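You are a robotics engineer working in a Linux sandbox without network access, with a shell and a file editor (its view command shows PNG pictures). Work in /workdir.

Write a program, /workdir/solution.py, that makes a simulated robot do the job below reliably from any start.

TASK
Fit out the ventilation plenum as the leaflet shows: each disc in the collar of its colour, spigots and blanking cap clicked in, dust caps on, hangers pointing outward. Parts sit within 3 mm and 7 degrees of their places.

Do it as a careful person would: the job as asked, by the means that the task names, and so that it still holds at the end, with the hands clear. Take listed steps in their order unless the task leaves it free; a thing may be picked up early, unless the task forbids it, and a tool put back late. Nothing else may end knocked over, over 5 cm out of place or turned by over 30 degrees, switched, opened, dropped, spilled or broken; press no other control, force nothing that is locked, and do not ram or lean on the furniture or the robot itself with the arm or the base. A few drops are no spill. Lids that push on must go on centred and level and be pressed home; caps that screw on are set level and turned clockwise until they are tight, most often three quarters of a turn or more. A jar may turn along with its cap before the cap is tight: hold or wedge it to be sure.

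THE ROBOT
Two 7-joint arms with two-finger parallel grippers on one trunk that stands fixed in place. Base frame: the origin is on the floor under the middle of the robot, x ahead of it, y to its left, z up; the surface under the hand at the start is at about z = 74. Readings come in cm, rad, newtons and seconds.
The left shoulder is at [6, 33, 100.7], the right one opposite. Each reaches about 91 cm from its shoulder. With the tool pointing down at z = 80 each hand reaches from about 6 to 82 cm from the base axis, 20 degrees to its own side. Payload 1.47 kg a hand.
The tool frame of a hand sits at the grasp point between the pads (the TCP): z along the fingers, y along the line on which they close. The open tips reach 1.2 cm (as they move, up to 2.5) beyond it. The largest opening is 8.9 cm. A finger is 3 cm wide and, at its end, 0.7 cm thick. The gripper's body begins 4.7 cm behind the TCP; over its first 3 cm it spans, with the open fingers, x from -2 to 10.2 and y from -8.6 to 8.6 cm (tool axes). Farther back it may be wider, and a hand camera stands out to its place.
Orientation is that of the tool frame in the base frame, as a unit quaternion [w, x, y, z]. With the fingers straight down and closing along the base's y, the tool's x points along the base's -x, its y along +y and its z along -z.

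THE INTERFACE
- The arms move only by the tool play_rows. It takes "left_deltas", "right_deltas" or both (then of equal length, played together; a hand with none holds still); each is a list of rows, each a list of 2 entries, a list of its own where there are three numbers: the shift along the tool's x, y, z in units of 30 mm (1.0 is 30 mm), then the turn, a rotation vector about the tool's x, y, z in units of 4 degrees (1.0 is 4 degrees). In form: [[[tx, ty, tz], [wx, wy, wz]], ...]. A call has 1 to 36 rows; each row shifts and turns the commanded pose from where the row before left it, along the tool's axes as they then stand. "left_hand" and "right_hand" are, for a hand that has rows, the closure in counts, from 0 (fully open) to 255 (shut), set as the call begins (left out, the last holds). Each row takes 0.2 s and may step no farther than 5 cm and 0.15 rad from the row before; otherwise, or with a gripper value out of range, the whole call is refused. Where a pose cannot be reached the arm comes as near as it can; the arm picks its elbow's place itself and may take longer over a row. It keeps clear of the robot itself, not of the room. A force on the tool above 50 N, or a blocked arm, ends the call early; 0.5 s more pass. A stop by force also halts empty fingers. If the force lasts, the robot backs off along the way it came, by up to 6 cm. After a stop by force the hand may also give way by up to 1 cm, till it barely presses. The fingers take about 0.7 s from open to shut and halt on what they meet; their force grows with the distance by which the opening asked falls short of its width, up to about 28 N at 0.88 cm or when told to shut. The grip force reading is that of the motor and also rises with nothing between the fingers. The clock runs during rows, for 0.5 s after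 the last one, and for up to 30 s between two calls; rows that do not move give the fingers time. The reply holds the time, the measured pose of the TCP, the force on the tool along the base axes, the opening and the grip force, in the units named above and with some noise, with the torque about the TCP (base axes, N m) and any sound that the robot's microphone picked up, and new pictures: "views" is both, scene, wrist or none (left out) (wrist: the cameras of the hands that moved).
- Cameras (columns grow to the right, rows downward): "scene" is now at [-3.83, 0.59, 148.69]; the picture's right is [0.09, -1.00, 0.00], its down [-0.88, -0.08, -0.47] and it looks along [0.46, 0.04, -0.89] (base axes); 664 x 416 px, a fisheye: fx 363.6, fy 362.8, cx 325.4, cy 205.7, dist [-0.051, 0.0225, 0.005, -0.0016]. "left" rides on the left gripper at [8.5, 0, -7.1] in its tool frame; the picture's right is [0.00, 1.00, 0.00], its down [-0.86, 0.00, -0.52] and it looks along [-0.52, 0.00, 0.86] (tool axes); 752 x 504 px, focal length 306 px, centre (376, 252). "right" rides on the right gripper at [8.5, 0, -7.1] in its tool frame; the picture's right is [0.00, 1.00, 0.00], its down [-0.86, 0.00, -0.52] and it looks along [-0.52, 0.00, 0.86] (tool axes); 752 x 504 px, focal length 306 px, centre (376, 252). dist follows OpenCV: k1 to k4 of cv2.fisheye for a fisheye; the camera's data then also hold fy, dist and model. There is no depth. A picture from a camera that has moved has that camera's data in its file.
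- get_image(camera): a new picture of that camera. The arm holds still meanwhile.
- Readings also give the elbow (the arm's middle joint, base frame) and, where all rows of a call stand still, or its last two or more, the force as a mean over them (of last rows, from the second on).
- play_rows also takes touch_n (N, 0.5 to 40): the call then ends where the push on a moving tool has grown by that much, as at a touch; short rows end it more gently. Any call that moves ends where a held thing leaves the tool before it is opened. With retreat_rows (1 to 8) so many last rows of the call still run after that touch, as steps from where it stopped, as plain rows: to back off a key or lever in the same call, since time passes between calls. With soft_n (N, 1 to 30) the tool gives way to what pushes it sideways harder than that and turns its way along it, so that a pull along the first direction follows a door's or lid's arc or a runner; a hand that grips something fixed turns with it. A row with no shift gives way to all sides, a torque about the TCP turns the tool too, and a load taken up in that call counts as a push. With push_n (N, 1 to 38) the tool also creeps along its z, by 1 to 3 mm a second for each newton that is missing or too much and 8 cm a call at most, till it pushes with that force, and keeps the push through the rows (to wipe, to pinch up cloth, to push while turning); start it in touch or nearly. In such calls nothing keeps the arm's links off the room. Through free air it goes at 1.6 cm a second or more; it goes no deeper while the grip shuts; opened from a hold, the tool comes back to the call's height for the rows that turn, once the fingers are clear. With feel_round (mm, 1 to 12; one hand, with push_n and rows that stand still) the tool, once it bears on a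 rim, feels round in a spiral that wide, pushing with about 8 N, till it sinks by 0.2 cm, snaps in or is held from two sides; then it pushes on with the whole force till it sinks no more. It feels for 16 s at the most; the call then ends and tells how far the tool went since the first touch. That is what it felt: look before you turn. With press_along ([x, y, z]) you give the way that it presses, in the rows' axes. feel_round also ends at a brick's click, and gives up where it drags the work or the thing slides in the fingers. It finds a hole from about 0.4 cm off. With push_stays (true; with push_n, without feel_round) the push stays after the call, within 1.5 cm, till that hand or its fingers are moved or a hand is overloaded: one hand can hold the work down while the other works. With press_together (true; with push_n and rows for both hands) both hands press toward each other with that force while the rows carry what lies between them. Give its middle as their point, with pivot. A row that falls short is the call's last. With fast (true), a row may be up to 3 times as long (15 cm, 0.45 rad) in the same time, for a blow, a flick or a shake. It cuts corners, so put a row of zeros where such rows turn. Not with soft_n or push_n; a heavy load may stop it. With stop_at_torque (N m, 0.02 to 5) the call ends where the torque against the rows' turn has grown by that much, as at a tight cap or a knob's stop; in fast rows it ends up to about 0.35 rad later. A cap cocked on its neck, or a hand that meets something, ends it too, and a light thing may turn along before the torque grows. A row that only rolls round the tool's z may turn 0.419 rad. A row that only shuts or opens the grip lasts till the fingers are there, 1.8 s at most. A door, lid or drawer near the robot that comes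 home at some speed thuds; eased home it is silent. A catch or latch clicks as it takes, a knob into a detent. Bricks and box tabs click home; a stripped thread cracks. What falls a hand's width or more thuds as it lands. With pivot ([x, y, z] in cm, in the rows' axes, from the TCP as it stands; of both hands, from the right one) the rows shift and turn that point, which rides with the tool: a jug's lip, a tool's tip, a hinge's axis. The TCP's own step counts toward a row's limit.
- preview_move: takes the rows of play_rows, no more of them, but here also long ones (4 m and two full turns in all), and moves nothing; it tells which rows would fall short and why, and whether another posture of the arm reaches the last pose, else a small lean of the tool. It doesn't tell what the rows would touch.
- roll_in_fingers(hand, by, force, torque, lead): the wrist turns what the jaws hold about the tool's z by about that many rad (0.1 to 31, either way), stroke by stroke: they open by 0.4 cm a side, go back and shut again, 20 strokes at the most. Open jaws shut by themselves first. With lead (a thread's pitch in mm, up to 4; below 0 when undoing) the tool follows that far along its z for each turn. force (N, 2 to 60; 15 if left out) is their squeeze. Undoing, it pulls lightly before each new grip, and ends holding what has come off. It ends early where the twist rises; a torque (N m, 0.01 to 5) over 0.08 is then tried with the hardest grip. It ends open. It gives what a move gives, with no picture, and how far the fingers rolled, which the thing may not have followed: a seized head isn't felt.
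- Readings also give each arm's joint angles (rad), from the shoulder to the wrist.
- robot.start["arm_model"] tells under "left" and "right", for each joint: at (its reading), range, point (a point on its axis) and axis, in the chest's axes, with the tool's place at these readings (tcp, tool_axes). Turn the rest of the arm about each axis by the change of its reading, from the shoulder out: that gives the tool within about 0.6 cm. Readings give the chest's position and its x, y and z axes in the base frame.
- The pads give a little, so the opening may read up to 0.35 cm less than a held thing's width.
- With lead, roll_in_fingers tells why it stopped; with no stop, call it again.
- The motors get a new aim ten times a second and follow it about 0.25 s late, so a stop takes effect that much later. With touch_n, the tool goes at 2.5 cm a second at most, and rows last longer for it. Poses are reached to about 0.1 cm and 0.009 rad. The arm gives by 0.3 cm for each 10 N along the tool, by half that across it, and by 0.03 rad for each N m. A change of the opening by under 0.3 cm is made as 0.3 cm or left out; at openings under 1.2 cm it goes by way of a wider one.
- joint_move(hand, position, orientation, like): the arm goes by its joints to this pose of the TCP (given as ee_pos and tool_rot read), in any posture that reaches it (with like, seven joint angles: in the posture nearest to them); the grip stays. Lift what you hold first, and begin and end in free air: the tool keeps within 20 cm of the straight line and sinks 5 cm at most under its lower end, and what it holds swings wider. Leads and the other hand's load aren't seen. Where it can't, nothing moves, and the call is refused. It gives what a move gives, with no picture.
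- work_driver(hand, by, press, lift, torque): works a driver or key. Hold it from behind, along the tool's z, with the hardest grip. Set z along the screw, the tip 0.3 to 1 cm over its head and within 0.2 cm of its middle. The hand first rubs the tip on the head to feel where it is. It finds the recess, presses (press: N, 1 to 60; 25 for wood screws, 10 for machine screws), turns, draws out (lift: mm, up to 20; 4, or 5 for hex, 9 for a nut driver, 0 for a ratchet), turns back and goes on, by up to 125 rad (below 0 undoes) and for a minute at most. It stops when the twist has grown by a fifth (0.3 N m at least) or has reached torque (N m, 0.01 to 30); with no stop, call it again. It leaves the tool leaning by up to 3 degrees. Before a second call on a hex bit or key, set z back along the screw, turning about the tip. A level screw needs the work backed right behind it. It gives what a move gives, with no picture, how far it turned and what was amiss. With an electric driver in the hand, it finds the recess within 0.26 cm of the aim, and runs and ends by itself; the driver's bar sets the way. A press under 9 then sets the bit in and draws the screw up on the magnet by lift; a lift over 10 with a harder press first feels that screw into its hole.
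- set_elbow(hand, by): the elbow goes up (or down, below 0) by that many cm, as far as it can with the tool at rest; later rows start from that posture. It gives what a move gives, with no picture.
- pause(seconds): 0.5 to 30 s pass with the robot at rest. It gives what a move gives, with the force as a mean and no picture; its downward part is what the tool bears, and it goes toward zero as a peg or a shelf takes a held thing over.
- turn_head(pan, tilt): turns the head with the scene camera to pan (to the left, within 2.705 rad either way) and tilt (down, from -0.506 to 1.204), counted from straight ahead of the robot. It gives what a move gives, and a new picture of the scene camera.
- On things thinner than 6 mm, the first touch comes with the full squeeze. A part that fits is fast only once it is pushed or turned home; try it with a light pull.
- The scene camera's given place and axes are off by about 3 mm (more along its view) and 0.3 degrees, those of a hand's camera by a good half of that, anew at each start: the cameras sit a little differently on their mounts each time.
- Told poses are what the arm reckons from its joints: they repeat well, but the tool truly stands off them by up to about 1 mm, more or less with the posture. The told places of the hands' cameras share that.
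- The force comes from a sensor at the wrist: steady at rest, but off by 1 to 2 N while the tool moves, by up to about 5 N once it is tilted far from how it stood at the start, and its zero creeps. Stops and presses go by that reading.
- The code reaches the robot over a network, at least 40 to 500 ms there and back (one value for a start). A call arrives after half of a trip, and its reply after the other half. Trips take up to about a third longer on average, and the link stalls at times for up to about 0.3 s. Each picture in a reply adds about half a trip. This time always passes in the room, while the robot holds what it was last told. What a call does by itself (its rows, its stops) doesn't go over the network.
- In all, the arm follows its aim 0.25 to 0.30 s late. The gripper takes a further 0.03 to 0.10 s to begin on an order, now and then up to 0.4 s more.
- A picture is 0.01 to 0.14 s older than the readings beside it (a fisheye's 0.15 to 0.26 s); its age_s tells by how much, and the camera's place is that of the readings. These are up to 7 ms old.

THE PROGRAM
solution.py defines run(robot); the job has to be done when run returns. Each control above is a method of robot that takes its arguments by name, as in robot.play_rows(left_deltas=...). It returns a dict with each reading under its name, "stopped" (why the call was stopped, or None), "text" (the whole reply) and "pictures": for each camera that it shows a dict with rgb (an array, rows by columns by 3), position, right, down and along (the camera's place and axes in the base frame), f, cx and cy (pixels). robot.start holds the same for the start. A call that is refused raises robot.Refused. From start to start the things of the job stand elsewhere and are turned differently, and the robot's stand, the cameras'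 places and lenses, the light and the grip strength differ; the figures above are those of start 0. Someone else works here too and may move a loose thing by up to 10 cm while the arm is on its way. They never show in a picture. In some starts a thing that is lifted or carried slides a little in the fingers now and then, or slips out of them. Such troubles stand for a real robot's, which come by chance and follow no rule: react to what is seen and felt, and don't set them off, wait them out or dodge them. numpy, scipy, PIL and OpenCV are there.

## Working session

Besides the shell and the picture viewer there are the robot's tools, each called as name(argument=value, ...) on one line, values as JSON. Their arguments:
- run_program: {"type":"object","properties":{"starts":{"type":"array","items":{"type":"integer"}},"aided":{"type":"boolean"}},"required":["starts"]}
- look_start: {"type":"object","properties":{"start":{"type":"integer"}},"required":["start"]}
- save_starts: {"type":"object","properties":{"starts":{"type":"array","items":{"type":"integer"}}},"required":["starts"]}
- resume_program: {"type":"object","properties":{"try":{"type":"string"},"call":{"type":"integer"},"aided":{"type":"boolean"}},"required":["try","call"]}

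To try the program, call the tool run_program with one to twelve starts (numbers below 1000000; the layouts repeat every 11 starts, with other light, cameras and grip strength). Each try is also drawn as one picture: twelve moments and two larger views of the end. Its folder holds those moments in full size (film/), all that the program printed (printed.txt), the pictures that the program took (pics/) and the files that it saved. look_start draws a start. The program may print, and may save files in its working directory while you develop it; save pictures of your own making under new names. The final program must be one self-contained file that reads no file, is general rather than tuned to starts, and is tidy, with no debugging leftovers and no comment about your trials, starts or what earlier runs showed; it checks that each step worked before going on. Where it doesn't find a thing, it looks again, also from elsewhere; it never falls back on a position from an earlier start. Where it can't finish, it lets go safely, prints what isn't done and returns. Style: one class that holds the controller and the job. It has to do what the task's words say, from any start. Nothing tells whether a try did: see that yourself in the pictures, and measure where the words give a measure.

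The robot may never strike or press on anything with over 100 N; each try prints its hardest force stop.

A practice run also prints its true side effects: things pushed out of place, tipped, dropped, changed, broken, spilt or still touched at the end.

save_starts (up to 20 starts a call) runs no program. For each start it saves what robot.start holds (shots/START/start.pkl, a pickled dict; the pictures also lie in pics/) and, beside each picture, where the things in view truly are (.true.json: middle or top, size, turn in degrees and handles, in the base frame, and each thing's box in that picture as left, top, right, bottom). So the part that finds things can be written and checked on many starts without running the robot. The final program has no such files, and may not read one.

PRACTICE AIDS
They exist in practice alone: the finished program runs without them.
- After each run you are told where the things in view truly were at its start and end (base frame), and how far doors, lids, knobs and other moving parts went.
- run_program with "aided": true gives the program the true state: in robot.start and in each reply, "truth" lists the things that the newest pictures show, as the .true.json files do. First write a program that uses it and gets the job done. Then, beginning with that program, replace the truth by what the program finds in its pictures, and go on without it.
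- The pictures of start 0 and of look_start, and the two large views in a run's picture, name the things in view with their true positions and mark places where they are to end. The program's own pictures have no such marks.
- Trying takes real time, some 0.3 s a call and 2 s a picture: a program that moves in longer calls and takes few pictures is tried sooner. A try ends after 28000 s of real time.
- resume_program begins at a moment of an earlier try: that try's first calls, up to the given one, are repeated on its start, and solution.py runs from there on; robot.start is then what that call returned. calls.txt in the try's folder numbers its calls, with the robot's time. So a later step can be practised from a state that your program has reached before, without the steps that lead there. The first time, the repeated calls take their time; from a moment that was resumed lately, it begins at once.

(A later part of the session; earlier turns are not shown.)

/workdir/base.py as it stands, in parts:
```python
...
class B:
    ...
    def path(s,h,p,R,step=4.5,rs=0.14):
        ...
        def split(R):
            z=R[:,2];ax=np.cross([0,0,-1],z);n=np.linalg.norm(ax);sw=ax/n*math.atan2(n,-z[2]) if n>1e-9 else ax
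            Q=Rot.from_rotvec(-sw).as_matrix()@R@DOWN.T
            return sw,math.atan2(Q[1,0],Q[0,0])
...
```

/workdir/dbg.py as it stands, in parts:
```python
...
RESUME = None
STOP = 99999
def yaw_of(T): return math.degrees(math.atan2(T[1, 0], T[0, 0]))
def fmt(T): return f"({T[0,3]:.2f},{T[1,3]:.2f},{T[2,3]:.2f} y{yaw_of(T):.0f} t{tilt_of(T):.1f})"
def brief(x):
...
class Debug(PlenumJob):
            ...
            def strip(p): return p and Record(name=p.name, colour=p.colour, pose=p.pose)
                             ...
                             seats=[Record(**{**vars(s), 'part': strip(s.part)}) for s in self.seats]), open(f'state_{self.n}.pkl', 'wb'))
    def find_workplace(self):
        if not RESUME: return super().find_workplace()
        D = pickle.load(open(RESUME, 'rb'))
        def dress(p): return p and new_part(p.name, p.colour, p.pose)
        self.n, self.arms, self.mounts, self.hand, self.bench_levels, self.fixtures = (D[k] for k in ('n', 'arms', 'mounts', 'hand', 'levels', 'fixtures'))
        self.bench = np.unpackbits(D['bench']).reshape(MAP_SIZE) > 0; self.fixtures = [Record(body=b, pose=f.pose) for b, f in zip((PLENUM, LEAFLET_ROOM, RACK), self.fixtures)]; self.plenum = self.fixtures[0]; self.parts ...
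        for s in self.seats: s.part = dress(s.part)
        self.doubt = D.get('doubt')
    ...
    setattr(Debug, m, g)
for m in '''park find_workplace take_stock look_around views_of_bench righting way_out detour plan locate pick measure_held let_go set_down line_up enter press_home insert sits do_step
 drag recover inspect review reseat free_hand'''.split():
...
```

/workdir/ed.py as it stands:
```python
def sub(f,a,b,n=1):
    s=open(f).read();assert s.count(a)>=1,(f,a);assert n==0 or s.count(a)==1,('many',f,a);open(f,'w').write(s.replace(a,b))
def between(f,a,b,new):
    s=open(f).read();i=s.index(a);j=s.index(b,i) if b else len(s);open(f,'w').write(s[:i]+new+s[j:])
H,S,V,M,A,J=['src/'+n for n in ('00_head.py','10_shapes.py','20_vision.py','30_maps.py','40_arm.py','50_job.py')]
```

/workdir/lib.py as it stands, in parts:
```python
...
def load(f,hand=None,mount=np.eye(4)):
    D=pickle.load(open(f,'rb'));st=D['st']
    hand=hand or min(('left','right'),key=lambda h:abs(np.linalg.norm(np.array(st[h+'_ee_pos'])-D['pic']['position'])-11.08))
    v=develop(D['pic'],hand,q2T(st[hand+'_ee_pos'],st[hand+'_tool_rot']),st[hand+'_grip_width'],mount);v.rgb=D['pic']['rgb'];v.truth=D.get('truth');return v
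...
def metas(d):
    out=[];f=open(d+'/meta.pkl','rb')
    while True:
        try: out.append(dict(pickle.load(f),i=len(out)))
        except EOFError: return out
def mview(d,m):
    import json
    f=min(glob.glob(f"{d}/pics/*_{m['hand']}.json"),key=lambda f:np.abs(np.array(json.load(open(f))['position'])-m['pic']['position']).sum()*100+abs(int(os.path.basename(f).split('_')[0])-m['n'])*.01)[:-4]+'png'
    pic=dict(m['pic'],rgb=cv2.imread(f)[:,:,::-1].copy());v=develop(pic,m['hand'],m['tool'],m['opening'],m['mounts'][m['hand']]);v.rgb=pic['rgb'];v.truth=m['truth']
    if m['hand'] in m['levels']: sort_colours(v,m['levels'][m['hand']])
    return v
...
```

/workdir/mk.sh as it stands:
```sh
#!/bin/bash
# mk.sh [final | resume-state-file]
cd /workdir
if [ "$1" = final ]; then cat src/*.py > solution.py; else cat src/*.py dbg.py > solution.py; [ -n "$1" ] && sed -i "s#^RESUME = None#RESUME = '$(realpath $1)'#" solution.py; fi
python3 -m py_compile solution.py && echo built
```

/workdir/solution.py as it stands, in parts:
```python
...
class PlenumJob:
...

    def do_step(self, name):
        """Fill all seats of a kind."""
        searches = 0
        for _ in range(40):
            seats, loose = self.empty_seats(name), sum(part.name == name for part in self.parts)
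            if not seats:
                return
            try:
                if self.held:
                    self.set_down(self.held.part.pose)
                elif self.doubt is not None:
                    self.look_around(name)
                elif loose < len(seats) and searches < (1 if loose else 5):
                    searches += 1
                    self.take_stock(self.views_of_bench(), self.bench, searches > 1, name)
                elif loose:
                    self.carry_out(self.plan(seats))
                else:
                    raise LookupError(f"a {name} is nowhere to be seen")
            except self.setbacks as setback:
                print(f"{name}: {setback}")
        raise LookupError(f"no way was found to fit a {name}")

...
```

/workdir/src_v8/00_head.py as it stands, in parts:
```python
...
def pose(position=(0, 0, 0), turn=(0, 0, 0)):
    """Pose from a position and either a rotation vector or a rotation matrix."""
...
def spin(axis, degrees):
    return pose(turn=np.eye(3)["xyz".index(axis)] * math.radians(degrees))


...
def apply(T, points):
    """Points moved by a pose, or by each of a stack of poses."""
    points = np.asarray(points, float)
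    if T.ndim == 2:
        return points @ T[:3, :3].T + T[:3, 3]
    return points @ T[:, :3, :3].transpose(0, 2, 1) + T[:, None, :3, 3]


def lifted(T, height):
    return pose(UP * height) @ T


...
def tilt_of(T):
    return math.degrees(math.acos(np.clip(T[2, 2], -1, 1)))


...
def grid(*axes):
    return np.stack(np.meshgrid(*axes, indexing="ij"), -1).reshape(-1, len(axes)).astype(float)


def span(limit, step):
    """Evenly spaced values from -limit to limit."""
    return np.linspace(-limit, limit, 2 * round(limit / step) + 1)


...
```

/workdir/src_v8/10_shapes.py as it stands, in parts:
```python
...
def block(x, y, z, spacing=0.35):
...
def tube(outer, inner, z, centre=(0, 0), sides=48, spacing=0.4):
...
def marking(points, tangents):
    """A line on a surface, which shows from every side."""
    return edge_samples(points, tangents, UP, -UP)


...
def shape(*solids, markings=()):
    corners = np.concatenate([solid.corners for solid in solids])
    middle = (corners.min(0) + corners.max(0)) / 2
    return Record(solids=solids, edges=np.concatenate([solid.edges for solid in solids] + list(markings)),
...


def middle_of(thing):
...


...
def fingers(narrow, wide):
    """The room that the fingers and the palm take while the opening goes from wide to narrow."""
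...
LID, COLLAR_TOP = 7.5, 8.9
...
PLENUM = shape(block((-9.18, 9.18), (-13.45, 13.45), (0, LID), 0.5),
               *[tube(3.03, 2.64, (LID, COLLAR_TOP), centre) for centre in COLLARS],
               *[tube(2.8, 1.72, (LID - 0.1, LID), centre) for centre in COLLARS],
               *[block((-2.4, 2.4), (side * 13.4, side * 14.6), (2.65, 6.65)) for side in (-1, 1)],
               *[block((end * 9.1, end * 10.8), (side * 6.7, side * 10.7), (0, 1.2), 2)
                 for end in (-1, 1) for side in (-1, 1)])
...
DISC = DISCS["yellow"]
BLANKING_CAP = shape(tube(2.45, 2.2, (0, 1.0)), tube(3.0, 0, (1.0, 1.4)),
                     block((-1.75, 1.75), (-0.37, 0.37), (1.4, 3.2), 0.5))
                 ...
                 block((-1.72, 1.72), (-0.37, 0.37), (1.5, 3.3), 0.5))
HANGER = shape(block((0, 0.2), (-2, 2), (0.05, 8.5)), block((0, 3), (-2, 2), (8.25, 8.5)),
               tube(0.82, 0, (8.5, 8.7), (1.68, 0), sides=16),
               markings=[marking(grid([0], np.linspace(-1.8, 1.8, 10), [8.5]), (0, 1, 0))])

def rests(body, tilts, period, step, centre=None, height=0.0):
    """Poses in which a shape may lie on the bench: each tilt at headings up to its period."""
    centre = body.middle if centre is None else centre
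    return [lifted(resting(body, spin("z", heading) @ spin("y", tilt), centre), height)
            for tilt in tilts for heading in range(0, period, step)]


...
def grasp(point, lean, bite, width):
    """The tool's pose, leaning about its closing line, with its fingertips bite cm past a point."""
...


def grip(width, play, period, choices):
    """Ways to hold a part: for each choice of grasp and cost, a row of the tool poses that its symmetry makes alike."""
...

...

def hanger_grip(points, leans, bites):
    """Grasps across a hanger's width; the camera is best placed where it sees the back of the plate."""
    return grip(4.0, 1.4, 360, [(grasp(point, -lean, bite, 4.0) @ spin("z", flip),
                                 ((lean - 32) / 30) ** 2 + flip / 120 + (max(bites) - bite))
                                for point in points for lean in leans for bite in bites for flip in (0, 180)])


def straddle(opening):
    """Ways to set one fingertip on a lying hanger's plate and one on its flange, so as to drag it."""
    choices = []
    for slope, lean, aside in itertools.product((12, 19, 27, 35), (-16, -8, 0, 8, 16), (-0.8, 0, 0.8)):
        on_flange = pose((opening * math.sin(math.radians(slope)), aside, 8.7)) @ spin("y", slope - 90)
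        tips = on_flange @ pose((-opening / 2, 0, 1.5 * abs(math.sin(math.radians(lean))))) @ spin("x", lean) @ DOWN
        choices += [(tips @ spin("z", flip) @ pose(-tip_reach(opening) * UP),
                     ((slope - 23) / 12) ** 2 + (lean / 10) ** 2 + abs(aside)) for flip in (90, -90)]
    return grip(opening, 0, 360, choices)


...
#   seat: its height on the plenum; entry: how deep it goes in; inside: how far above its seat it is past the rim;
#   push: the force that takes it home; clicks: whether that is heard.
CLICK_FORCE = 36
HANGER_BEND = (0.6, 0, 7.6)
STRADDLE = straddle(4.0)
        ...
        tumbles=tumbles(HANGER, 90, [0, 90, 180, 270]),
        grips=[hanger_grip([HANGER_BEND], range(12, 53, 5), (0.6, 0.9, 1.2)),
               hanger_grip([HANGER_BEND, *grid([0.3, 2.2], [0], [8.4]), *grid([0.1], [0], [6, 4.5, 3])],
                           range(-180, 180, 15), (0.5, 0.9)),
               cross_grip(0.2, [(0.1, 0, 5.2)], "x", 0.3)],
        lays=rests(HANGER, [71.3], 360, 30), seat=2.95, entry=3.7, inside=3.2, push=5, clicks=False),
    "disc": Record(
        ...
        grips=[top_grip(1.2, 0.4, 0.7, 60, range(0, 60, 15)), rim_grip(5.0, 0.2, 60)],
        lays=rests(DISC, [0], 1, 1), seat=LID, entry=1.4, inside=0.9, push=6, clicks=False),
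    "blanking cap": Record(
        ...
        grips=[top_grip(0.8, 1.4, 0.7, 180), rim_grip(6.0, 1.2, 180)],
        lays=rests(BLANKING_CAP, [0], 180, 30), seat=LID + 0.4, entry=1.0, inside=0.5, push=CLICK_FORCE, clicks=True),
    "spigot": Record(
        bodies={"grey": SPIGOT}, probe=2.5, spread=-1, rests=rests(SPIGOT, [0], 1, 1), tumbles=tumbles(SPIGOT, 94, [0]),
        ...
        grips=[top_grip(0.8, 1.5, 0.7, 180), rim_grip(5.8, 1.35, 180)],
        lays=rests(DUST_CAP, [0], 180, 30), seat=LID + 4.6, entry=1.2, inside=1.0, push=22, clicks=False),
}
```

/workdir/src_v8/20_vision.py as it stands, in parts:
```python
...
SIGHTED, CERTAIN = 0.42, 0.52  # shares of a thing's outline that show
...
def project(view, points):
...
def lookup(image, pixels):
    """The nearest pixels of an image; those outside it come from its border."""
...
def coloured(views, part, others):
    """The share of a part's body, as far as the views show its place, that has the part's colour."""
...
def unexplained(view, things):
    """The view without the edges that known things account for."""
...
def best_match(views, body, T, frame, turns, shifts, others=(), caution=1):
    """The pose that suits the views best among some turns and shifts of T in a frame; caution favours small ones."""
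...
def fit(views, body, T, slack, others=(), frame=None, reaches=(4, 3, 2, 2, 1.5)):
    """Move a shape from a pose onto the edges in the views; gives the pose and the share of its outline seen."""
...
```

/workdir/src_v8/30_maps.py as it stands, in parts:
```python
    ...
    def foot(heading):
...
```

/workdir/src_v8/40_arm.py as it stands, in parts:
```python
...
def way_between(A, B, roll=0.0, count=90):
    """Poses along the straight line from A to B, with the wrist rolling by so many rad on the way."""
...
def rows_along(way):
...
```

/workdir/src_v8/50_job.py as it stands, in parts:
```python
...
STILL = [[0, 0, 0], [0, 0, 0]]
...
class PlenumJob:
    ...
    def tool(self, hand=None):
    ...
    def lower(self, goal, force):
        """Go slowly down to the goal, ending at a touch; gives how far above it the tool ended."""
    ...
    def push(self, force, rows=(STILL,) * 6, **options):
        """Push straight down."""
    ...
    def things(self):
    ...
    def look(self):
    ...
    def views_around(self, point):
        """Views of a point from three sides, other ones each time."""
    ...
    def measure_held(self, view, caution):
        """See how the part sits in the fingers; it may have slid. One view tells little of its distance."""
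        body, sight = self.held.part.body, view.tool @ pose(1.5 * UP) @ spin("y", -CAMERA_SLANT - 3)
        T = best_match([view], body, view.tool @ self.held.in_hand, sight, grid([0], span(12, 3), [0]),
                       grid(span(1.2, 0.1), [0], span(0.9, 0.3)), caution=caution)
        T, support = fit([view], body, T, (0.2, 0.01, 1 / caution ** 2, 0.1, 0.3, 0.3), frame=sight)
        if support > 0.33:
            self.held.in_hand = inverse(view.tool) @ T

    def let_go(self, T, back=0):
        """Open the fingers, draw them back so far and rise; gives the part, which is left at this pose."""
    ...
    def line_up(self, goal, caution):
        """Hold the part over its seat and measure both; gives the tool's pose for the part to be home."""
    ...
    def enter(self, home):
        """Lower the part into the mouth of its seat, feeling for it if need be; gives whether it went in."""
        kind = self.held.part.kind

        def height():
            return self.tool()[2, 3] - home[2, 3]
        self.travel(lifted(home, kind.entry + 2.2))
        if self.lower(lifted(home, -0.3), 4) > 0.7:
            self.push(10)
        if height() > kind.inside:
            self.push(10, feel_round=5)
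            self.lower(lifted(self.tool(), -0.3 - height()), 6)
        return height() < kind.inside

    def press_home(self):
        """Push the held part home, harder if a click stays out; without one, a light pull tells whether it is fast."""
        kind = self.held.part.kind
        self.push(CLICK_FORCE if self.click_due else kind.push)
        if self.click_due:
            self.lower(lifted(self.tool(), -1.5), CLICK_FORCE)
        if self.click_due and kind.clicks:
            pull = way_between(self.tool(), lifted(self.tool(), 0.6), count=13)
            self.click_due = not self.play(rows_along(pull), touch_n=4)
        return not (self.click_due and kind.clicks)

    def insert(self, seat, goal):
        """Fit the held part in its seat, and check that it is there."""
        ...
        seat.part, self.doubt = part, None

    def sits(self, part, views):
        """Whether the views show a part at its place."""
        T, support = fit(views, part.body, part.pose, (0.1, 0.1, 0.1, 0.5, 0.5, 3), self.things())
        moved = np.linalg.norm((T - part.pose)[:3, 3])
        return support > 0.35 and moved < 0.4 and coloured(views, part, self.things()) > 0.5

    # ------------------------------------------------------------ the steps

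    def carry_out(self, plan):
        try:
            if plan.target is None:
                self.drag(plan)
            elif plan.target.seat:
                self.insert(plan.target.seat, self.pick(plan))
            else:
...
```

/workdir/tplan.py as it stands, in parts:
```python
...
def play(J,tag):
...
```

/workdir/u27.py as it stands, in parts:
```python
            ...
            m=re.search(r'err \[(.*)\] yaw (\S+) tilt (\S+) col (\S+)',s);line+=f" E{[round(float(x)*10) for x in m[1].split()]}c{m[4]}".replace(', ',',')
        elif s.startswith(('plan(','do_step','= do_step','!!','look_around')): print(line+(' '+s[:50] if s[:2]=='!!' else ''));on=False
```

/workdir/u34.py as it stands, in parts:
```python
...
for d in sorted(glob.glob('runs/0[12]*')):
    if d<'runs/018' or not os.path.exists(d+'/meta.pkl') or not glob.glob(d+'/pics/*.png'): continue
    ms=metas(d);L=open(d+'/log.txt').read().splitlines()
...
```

```bash
cd /workdir && export OMP_NUM_THREADS=1 OPENBLAS_NUM_THREADS=1 && grep -h -A3 "sits(grey spigot" runs/027_start4[01]/log.txt | grep TRUE | cut -c1-120 | head -6
cp -r src src_v8b 2>/dev/null; python3 - <<'E'
from ed import *
between(S,'HANGER = shape(','\n\ndef rests','''HANGER = shape(block((0, 0.3), (-2, 2), (0.12, 8.2)), block((0.1, 2.95), (-2, 2), (7.95, 8.2)),
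               tube(0.82, 0, (8.2, 8.5), (1.75, 0), sides=16),
               markings=[marking(grid([0], np.linspace(-1.8, 1.8, 10), [8.2]), (0, 1, 0))])
''')
sub(S,'HANGER_BEND = (0.6, 0, 7.6)','HANGER_BEND = (0.6, 0, 7.35)')
sub(S,'aside, 8.7))','aside, 8.45))')
sub(S,'*grid([0.3, 2.2], [0], [8.4])','*grid([0.3, 2.2], [0], [8.1])')
E
cat > u42.py <<'E'
from lib import *
B=HANGER
for d in sorted(glob.glob('runs/02[0-9]*')):
    if not os.path.exists(d+'/meta.pkl') or not glob.glob(d+'/pics/*.png'): continue
    ms=[m for m in metas(d) if m['truth'] and m['stack'][-1] in('look_around',)]
    for i in range(0,len(ms)-2,3):
        g=ms[i:i+3]
        if g[2]['n']-g[0]['n']>8: continue
        Pl=g[0]['plenum'];pl=Record(body=PLENUM,pose=Pl);vs=None
        for sd in(1,-1):
            seat=Pl@pose((0,13.85*sd,2.95))@spin('z',90*sd)
            vs=vs or [mview(d,m) for m in g]
            if not all(lookup(v.free,project(v,apply(seat,[(0,0,8)])))[0] and np.linalg.norm(v.camera[:3,3]-seat[:3,3])<45 for v in vs): continue
            there=any('hanger' in t['name'] and np.linalg.norm(apply(seat,(1.5,0,4.25))-t['centre'])<1 for m in g for t in m['truth'])
            row=[]
            for views in (vs,[unexplained(v,[pl]) for v in vs]):
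                T=best_match(views,B,seat,seat,grid([0],span(3,1),[0]),np.zeros((1,3)),[pl])
                T,s=fit(views,B,T,(.1,.1,.1,.5,.5,3),[pl]);row+=[s,np.linalg.norm((T-seat)[:3,3])]
            print(d,g[0]['n'],there,np.round(row,2),round(coloured(vs,Record(body=B,pose=seat,colour='grey'),[pl]),2),flush=True)
E
python3 u42.py
```

```text
 169  333.6   TRUE err [ 0.05 -0.01  0.15] yaw 4.0 tilt 0.0/0 col 0.93
 183  361.8   TRUE err [-8.23 -8.49  0.15] yaw 4.0 tilt 0.0/0 col 0.89
 196  386.9   TRUE err [ -8.23 -16.97   0.15] yaw 4.0 tilt 0.0/0 col 0.77
 209  412.0   TRUE err [-0.05  0.03  0.15] yaw -4.0 tilt 0.0/0 col 0.91
 223  439.1   TRUE err [ 0.07 -0.01  0.15] yaw 1.0 tilt 0.0/0 col 0.73
 174  356.4   TRUE err [ 0.08 -0.06 -0.05] yaw 0.1 tilt 0.0/0 col 0.73
runs/020_start13 58 False [0.24 0.06 0.15 0.11] 0.73
runs/020_start17 42 False [0.23 0.09 0.17 0.08] 0.74
runs/023_start22 223 True [0.73 0.16 0.69 0.17] 0.94
runs/026_start34 56 False [0.25 0.18 0.23 0.08] 0.64
runs/026_start35 43 False [0.2  0.08 0.19 0.08] 0.71
runs/026_start35 54 False [0.23 0.05 0.15 0.14] 0.45
runs/026_start35 69 False [0.23 0.24 0.17 0.03] 0.51
runs/027_start38 145 False [0.14 0.11 0.11 0.09] 0.9
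runs/027_start39 43 False [0.19 0.06 0.17 0.13] 0.66
runs/027_start43 67 False [0.19 0.08 0.17 0.1 ] 0.51
runs/027_start43 81 False [0.26 0.12 0.21 0.12] 0.64
runs/027_start43 96 False [0.24 0.08 0.16 0.08] 0.73
```

```bash
cd /workdir && cat > u43.py <<'E'
import re,glob,sys,numpy as np
for f in sorted(glob.glob('runs/*/log.txt')):
    if f[5:8]<'010': continue
    L=open(f).read().splitlines()
    for i,l in enumerate(L):
        s=l[12:].strip()
        if s.startswith('insert('): name=re.search('hanger|disc|blanking|spigot|dust',s)[0]
        m=re.search(r'prior SLIDE err \[(.*)\] yaw (\S+) tilt (\S+)/(\S+)',s)
        if m:
            e=np.array(m[1].split(),float)
            if (np.linalg.norm(e)>.5 and np.linalg.norm(e)<4) or float(m[4])>4: print(f[5:-8],l[:4],name,s[12:],'|',L[i+2].split('sup')[-1],L[i+3].split('TRUE')[-1])
E
python3 u43.py
```

```text
015_start2  234 spigot err [-0.04 -0.08  0.57] yaw 3.8 tilt 0.2/1 |  0.55  err [ 0.08 -0.04  0.5 ] yaw 3.8 tilt 2.8/1
015_start2  314 dust err [ 0.04 -0.16  0.64] yaw -0.2 tilt 0.1/1 |  0.67  err [ 0.04 -0.17 -0.13] yaw -0.2 tilt 0.2/1
017_start7  283 dust err [0.02 0.04 0.55] yaw 0.2 tilt 0.3/1 |  0.52  err [0.01 0.16 0.47] yaw 0.2 tilt 0.3/1
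018_start4  422 spigot err [ 3.89  8.97 12.64] yaw 3.9 tilt 0.3/94 |  0.70  err [ 3.88  8.96 12.65] yaw 3.9 tilt 0.4/94
018_start4  436 spigot err [ 3.95 17.4  12.77] yaw 4.0 tilt 0.0/94 |  0.74  err [ 3.93 17.37 12.8 ] yaw 4.1 tilt 0.1/94
019_start15  446 spigot err [ 2.9   9.41 12.46] yaw -5.8 tilt 0.2/94 |  0.78  err [ 2.9   9.4  12.46] yaw -5.7 tilt 0.2/94
019_start15  703 dust err [0.02 0.01 0.5 ] yaw -0.1 tilt 0.2/1 |  0.54  err [ 0.02 -0.11  0.41] yaw -0.1 tilt 0.1/1
023_start22  289 dust err [-0.05  0.13  0.54] yaw -0.2 tilt 0.1/1 |  0.52  err [-0.04  0.05  0.48] yaw -0.1 tilt 0.1/1
026_start32  241 dust err [-0.   -0.05  0.55] yaw 0.2 tilt 0.3/0 |  0.55  err [-0.01 -0.06  0.18] yaw 0.1 tilt 0.3/0
027_start38   47 hanger err [-0.1   1.54 -0.4 ] yaw -0.0 tilt 0.6/24 |  0.58  err [-0.1   1.96 -0.91] yaw 0.0 tilt 2.4/24
```

```bash
cd /workdir && export OMP_NUM_THREADS=1 OPENBLAS_NUM_THREADS=1 && python3 - <<'E'
from ed import *
sub(J,'grid(span(1.2, 0.1), [0], span(0.9, 0.3)), caution=caution)','grid(span(1.2, 0.05), [0], span(0.9, 0.3)), caution=caution)')
sub(J,'''> 0.7:
            self.push(10)
''','''> 0.7:
            self.push(10, [STILL] * 16)
''')
between(J,'    def press_home(self):','    # ------------------------------------------------------------ the steps','''    def press_home(self, home):
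        """Push the held part home; gives whether it is there, rather than short of its click or past its seat.

        Where a click stays out, a harder push follows, and then a light pull tells whether the part is fast.
        """
        kind = self.held.part.kind
        self.push(CLICK_FORCE if self.click_due else kind.push)
        if self.click_due:
            self.lower(lifted(self.tool(), -1.5), CLICK_FORCE)
        if self.click_due and kind.clicks:
            pull = way_between(self.tool(), lifted(self.tool(), 0.6), count=13)
            self.click_due = not self.play(rows_along(pull), touch_n=4)
        return not self.click_due if kind.clicks else self.tool()[2, 3] > home[2, 3] - 1.3

    def insert(self, seat, goal):
        """Fit the held part in its seat, and check that it is there."""
        origin, kind = self.held.part.pose, self.held.part.kind
        self.click_due |= kind.clicks
        inside = np.linalg.norm((origin - goal)[:3, 3]) < 0.6 and tilt_of(origin) < 4
        homes = (self.line_up(goal, caution) for caution in (10, 3, 10)[:kind.tries])
        if not (inside and self.press_home(self.tool())) and not any(
                self.enter(home) and self.press_home(home) for home in homes):
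            raise RuntimeError("the part does not go home")
        part = self.let_go(goal)
        if not self.sits(part, [self.look()]) and not self.sits(part, self.views_around(middle_of(part))):
            raise RuntimeError("the part is not in its seat")
        seat.part, self.doubt = part, None

    def sits(self, part, views):
        """Whether the views show a part at its place, where it may lean a little."""
        others = self.things()
        T = best_match(views, part.body, part.pose, part.pose, grid([0], span(3, 1), [0]), np.zeros((1, 3)), others)
        T, support = fit(views, part.body, T, (0.1, 0.1, 0.1, 0.5, 0.5, 3), others)
        moved = np.linalg.norm((T - part.pose)[:3, 3])
        return support > SIGHTED and moved < 0.4 and coloured(views, part, others) > 0.5

''')
between(S,'def hanger_grip(','def straddle(','''def hanger_grip(points, leans, bites, blind_cost):
    """Grasps across a hanger's width; the camera is best placed where it sees the back of the plate, and its foot."""
    return grip(4.0, 1.4, 360, [(grasp(point, -lean, bite, 4.0) @ spin("z", 180 * blind),
                                 ((lean - 32) / 30) ** 2 + blind * blind_cost + (max(bites) - bite))
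                                for point in points for lean in leans for bite in bites for blind in (0, 1)])


''')
sub(S,'range(12, 53, 5), (0.6, 0.9, 1.2)),','range(12, 53, 5), (0.6, 0.9, 1.2), 4),')
sub(S,'range(-180, 180, 15), (0.5, 0.9)),','range(-180, 180, 15), (0.5, 0.9), 1.5),')
sub(S,'seat=2.95, entry=3.7, inside=3.2, push=5, clicks=False),','seat=2.95, entry=3.7, inside=0.9, push=5, clicks=False, tries=1),')
sub(S,'''        lays=rests(DISC, [0], 1, 1), seat=LID, entry=1.4, inside=0.9, push=6, clicks=False),''','''        lays=rests(DISC, [0], 1, 1), seat=LID, entry=1.4, inside=0.9, push=6, clicks=False, tries=3),''')
sub(S,'''        lays=rests(BLANKING_CAP, [0], 180, 30), seat=LID + 0.4, entry=1.0, inside=0.5, push=CLICK_FORCE, clicks=True),''','''        lays=rests(BLANKING_CAP, [0], 180, 30),
        seat=LID + 0.4, entry=1.0, inside=0.5, push=CLICK_FORCE, clicks=True, tries=3),''')
sub(S,'''inside=0.5, push=CLICK_FORCE, clicks=True),
    "dust''','''inside=0.5, push=CLICK_FORCE, clicks=True, tries=3),
    "dust''')
sub(S,'push=22, clicks=False),','push=22, clicks=False, tries=3),')
sub(S,'''#   push: the force that takes it home; clicks: whether that is heard.
''','''#   push: the force that takes it home; clicks: whether that is heard;
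#   tries: how often it is offered up before it is put down and taken anew; a miss may turn a hanger in the fingers.
''')
E
sed -i "s/'''park find/'''park find/" dbg.py; awk 'length>120' src/*.py; cat tplan.py | head -70; grep -n "71.3\|8\.5\|8\.7" src/*.py
```

```text
from lib import *
# offline: survey from saved pictures, then plan the whole job with instant moves
class R: Refused=KeyError
def world(k):
    f=f'/workdir/w{k}.pkl';st=pickle.load(open(f'shots/{k}/start.pkl','rb'));r=R();r.start=st;J=PlenumJob(r)
    if not os.path.exists(f):
        vs=[load(f) for f in sorted(glob.glob(f'runs/005_start{k}/s_*.pkl'))]+[J.view_from(st['pictures'][h],h) for h in SIDES]
        for h in SIDES:
            b=bench_level([v for v in vs if v.hand==h])
            for v in vs:
                if v.hand==h: sort_colours(v,b)
        T,m=calibrate(vs,find_plenum(vs),J.mounts);T[2,3]=74;J.plenum=Record(body=PLENUM,pose=T);J.bench=find_bench(vs,T);L=find_leaflet(vs,J.bench,J.plenum)
        J.fixtures=[J.plenum,Record(body=LEAFLET_ROOM,pose=L)];rack=find_things(vs,RACK_KIND,'wood',grown(J.bench,-3),74,J.fixtures)[0];J.fixtures.append(Record(body=RACK,pose=rack[0]))
        cols=collar_colours(vs,T);J.list_seats(cols);J.take_stock(vs,J.bench);print(k,len(J.parts),'rack',rack[1])
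        pickle.dump((T,J.bench,L,rack[0],cols,[(p.name,p.colour,p.pose) for p in J.parts]),open(f,'wb'));J=PlenumJob(r)
    T,J.bench,L,rack,cols,parts=pickle.load(open(f,'rb'));J.plenum=Record(body=PLENUM,pose=T);J.fixtures=[J.plenum,Record(body=LEAFLET_ROOM,pose=L),Record(body=RACK,pose=rack)];J.list_seats(cols)
    J.parts=[new_part(n,c,P) for n,c,P in parts]
    for h,s in SIDES.items(): J.state[h+'_ee_pos']=[31,38*s,111];J.state[h+'_tool_rot']=quaternion_of(spin('z',180)@DOWN)
    return J
def scramble(seed):
    rng=np.random.default_rng(seed);J=world(seed%11);P=J.plenum.pose[:3,3].copy()
    sh=np.r_[rng.choice([42.5,47.5,52.5,57.5,57.5,62.5]),rng.choice([-6,-1,4,9,14]),74]-P;sh[2]=0
    for f in J.fixtures+J.seats: f.pose=pose(sh)@f.pose
    P+=sh;J.fixtures[1].pose=pose(P+(rng.uniform(21.5,26.5),rng.uniform(-9,9),0))@spin('z',rng.uniform(-9,9))
    J.bench=region(grid((-21,44.5),(-65,65))+P[:2]);parts=J.parts;J.parts=[]
    for p in parts:
        h=height_map(J.things(),np.float32(0))
        for _ in range(5000):
            if p.name=='hanger':
                c=J.fixtures[2].pose[:3,3]+(*rng.normal(0,(13,12)),0);T=pose((*c[:2],74))@spin('z',rng.uniform(0,360))@p.kind.rests[0];o=apply(T,p.body.edges[:,0])
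                if (lookup(h,cells_of(o))<o[:,2]).all() and o[:,0].min()>P[0]-20 and np.hypot(c[0]-6,abs(c[1])-33)<76 and lookup(h,cells_of(apply(T,grid([0],span(2,.5),np.arange(9))))).max()<76: break
            else:
                c=P+(rng.uniform(-19,25),rng.uniform(-53,53),0);T=pose((*c[:2],74))@spin('z',rng.uniform(0,360));gapmin=3.4 if rng.random()<.1 else 6
                if h[around(c,gapmin)].max()==0 and 22<np.hypot(c[0]-6,abs(c[1])-33)<78 and np.hypot(*c[:2])<95: break
        p.pose=T;J.parts.append(p)
    return J
def play(J,tag):
    t0=time.time();out=[];moves=0;fail=False
    for name in KINDS:
        for i in range(30):
            seats=[s for s in J.seats if s.name==name and not s.part]
            if not seats or not any(p.name==name for p in J.parts): break
            try: p=J.plan(seats)
            except RuntimeError: out.append(f'NOPLAN {name} {[q.pose[:3,3]-J.plenum.pose[:3,3] for q in J.parts if q.name==name]}');fail=True;break
            moves+=1;part=p.source.part;J.hand=p.hand;J.tried.append(part.pose@p.grasp)
            if p.target is None:
                m0=middle_of(part);part.pose=laid_flat(part.kind,part.body,p.moves[-1]@part.pose,74);part.weighed=False
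                out.append(f"DRAG {p.hand[0]} {p.cost:.0f} {np.round(m0[:2])}->{np.round(middle_of(part)[:2])} turn {yaw(p.moves[-1]):.0f}");continue
            lean=180-tilt_of(part.pose@p.grasp)
            if p.cost>3.5 or not p.target.seat: out.append(f"{part.name[:4]} {p.hand[0]} {p.cost:.0f} ({part.pose[0,3]:.0f},{part.pose[1,3]:.0f}) L{lean:.0f}"+('' if p.target.seat else f' VIA w{p.grip.width}'))
            part.pose=p.goal
            if p.target.seat: p.target.seat.part=part;J.parts=[q for q in J.parts if q is not part]
        else: out.append('LOOP');fail=True
        if fail: break
    print(tag,'FAIL' if fail else 'ok',moves,round(time.time()-t0),'s:',' | '.join(out[:14]),flush=True)
    if fail:
        h=height_map(J.things(),np.float32(74));im=cv2.applyColorMap(((h-74)*20).clip(0,255).astype(np.uint8),cv2.COLORMAP_VIRIDIS);c=cells_of(middle_of([q for q in J.parts if q.name==name][0]))
        cv2.imwrite(f'v/fail{tag}.png',cv2.warpAffine(im,np.float32([[3,0,200-3*c[0]],[0,3,200-3*c[1]]]),(400,400),flags=0))
if __name__=='__main__':
    for k in map(int,sys.argv[1:]): play(world(k) if k<11 else scramble(k),k)
src/10_shapes.py:86:CAMERA, CAMERA_SLANT = np.array([8.5, 0.0, -7.1]), 31.1
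src/10_shapes.py:148:               tube(0.82, 0, (8.2, 8.5), (1.75, 0), sides=16),
src/10_shapes.py:249:        rests=rests(HANGER, [71.3, 82, 93], 360, 8, HANGER_BEND) + rests(HANGER, [65], 360, 8, HANGER_BEND, 0.3),
src/10_shapes.py:255:        lays=rests(HANGER, [71.3], 360, 30), seat=2.95, entry=3.7, inside=0.9, push=5, clicks=False, tries=1),
```

```bash
cd /workdir && export OMP_NUM_THREADS=1 OPENBLAS_NUM_THREADS=1 && mkdir -p wold && mv w[0-9]*.pkl wold/ && (python3 tplan.py 0 1 2 3 4 5 > o0.txt 2>&1 & python3 tplan.py 6 7 8 9 10 > o1.txt 2>&1; wait); cat o0.txt o1.txt | cut -c1-420; cat > u44.py <<'E'
from lib import *
for k in range(11):
    a=pickle.load(open(f'w{k}.pkl','rb'))[-1];b=pickle.load(open(f'wold/w{k}.pkl','rb'))[-1]
    print(k,len(a),len(b),[(np.round(apply(p,(1.5,0,4.25)),1).tolist(),round(tilt_of(p))) for n,c,p in a if n=='hanger'],'|',[(np.round(apply(p,(1.5,0,4.25)),1).tolist(),round(tilt_of(p))) for n,c,p in b if n=='hanger'])
E
python3 u44.py
```

```text
0 18 rack 0.6760500252065729
0 ok 18 4 s: hang l 5 (58,0) L49
1 18 rack 0.6361970170134272
1 ok 21 11 s: DRAG r 10 [ 71. -12.]->[ 75. -15.] turn 20 | hang r 4 (78,-19) L11 VIA w4.0 | hang r 4 (60,-29) L11 VIA w4.0
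2 18 rack 0.6476003743834553
2 ok 22 11 s: DRAG r 16 [ 62. -19.]->[ 60. -22.] turn 40 | hang r 6 (59,-27) L11 VIA w4.0 | DRAG r 9 [ 70. -11.]->[ 74. -12.] turn -20 | hang r 7 (71,-16) L4 VIA w4.0 | dust r 5 (44,-5) L20
3 18 rack 0.6797313204974176
3 ok 21 7 s: DRAG r 9 [ 72. -17.]->[ 76. -17.] turn 0 | hang r 5 (81,-32) L7 VIA w4.0 | hang r 3 (80,-16) L11 VIA w4.0
4 18 rack 0.6435771771768565
4 ok 18 4 s: 
5 18 rack 0.6513482843069386
5 ok 21 6 s: hang r 3 (51,-26) L11 VIA w4.0 | hang r 5 (63,-26) L11 VIA w4.0 | dust r 4 (56,-13) L30 | dust l 3 (58,31) L20 VIA w5.8
6 18 rack 0.6188859411161693
6 ok 21 9 s: DRAG r 9 [ 55. -15.]->[ 52. -15.] turn 20 | hang r 5 (44,-23) L21 VIA w4.0 | hang l 10 (49,-19) L19 VIA w4.0
7 18 rack 0.6432418126275159
7 ok 20 6 s: hang l 3 (63,-0) L11 VIA w4.0 | hang r 5 (35,-21) L11 VIA w4.0
8 18 rack 0.6663976004326655
8 ok 20 7 s: hang r 7 (77,5) L11 VIA w4.0 | hang r 7 (46,-31) L11 VIA w4.0
9 18 rack 0.634609578735967
9 ok 21 11 s: DRAG l 9 [73.  8.]->[76.  6.] turn 20 | hang l 4 (78,3) L26 VIA w4.0 | hang l 4 (40,-17) L11 VIA w4.0 | spig r 4 (85,-14) L30
10 18 rack 0.4926161326048594
10 ok 20 6 s: hang r 6 (71,-22) L4 VIA w4.0 | hang r 11 (72,-30) L11 VIA w4.0 | disc r 4 (78,-1) L20
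0 18 18 [([66.7, -22.1, 74.2], 71), ([58.7, 4.5, 74.1], 71)] | [([66.6, -21.9, 74.2], 71), ([58.7, 4.3, 74.1], 71)]
1 18 18 [([70.6, -11.6, 74.2], 71), ([55.9, -28.6, 74.2], 71)] | [([70.6, -11.8, 74.2], 71), ([56.2, -28.7, 74.1], 71)]
2 18 18 [([62.0, -19.3, 74.2], 71), ([70.5, -10.8, 74.2], 71)] | [([61.8, -19.4, 74.1], 71), ([70.4, -11.0, 74.1], 71)]
3 18 18 [([71.7, -16.9, 74.2], 71), ([76.6, -33.9, 74.5], 67)] | [([72.0, -16.9, 74.2], 71), ([76.9, -33.8, 74.2], 71)]
4 18 18 [([36.0, -22.7, 74.2], 71), ([67.1, -27.6, 74.2], 71)] | [([36.0, -22.9, 74.1], 71), ([67.2, -27.8, 74.1], 71)]
5 18 18 [([47.6, -29.3, 74.2], 71), ([66.4, -28.6, 74.3], 71)] | [([66.2, -28.4, 74.2], 71), ([47.8, -29.0, 74.1], 71)]
6 18 18 [([55.4, -14.7, 74.6], 72), ([43.2, -18.4, 75.0], 81)] | [([55.2, -14.8, 74.5], 72), ([43.2, -18.7, 74.9], 81)]
7 18 18 [([58.2, 0.9, 74.2], 71), ([37.0, -16.8, 74.2], 71)] | [([36.8, -17.0, 74.1], 71), ([58.4, 0.8, 74.1], 71)]
8 18 18 [([73.4, 1.7, 74.2], 71), ([48.7, -27.5, 74.2], 71)] | [([73.5, 1.8, 74.1], 71), ([48.6, -27.7, 74.1], 71)]
9 18 18 [([72.8, 8.0, 74.3], 71), ([42.4, -12.8, 74.2], 71)] | [([72.9, 7.7, 74.2], 71), ([42.3, -13.0, 74.2], 71)]
10 18 18 [([76.0, -30.0, 75.7], 94), ([66.5, -22.6, 75.8], 94)] | [([75.7, -30.0, 75.7], 95), ([66.8, -22.5, 75.7], 95)]
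```

```bash
cd /workdir && python3 - <<'E'
from ed import *
sub('dbg.py','STOP = 99999\n','STOP = 99999\nSTOP_AT = None\n')
sub('dbg.py','    def find_workplace(self):\n','''    def do_step(self, name):
        if name == STOP_AT: raise KeyboardInterrupt
        return super().do_step(name)
    def find_workplace(self):
''')
E
./mk.sh && sed -i "s/^STOP_AT = None/STOP_AT = 'disc'/" solution.py
```

```text
built
```

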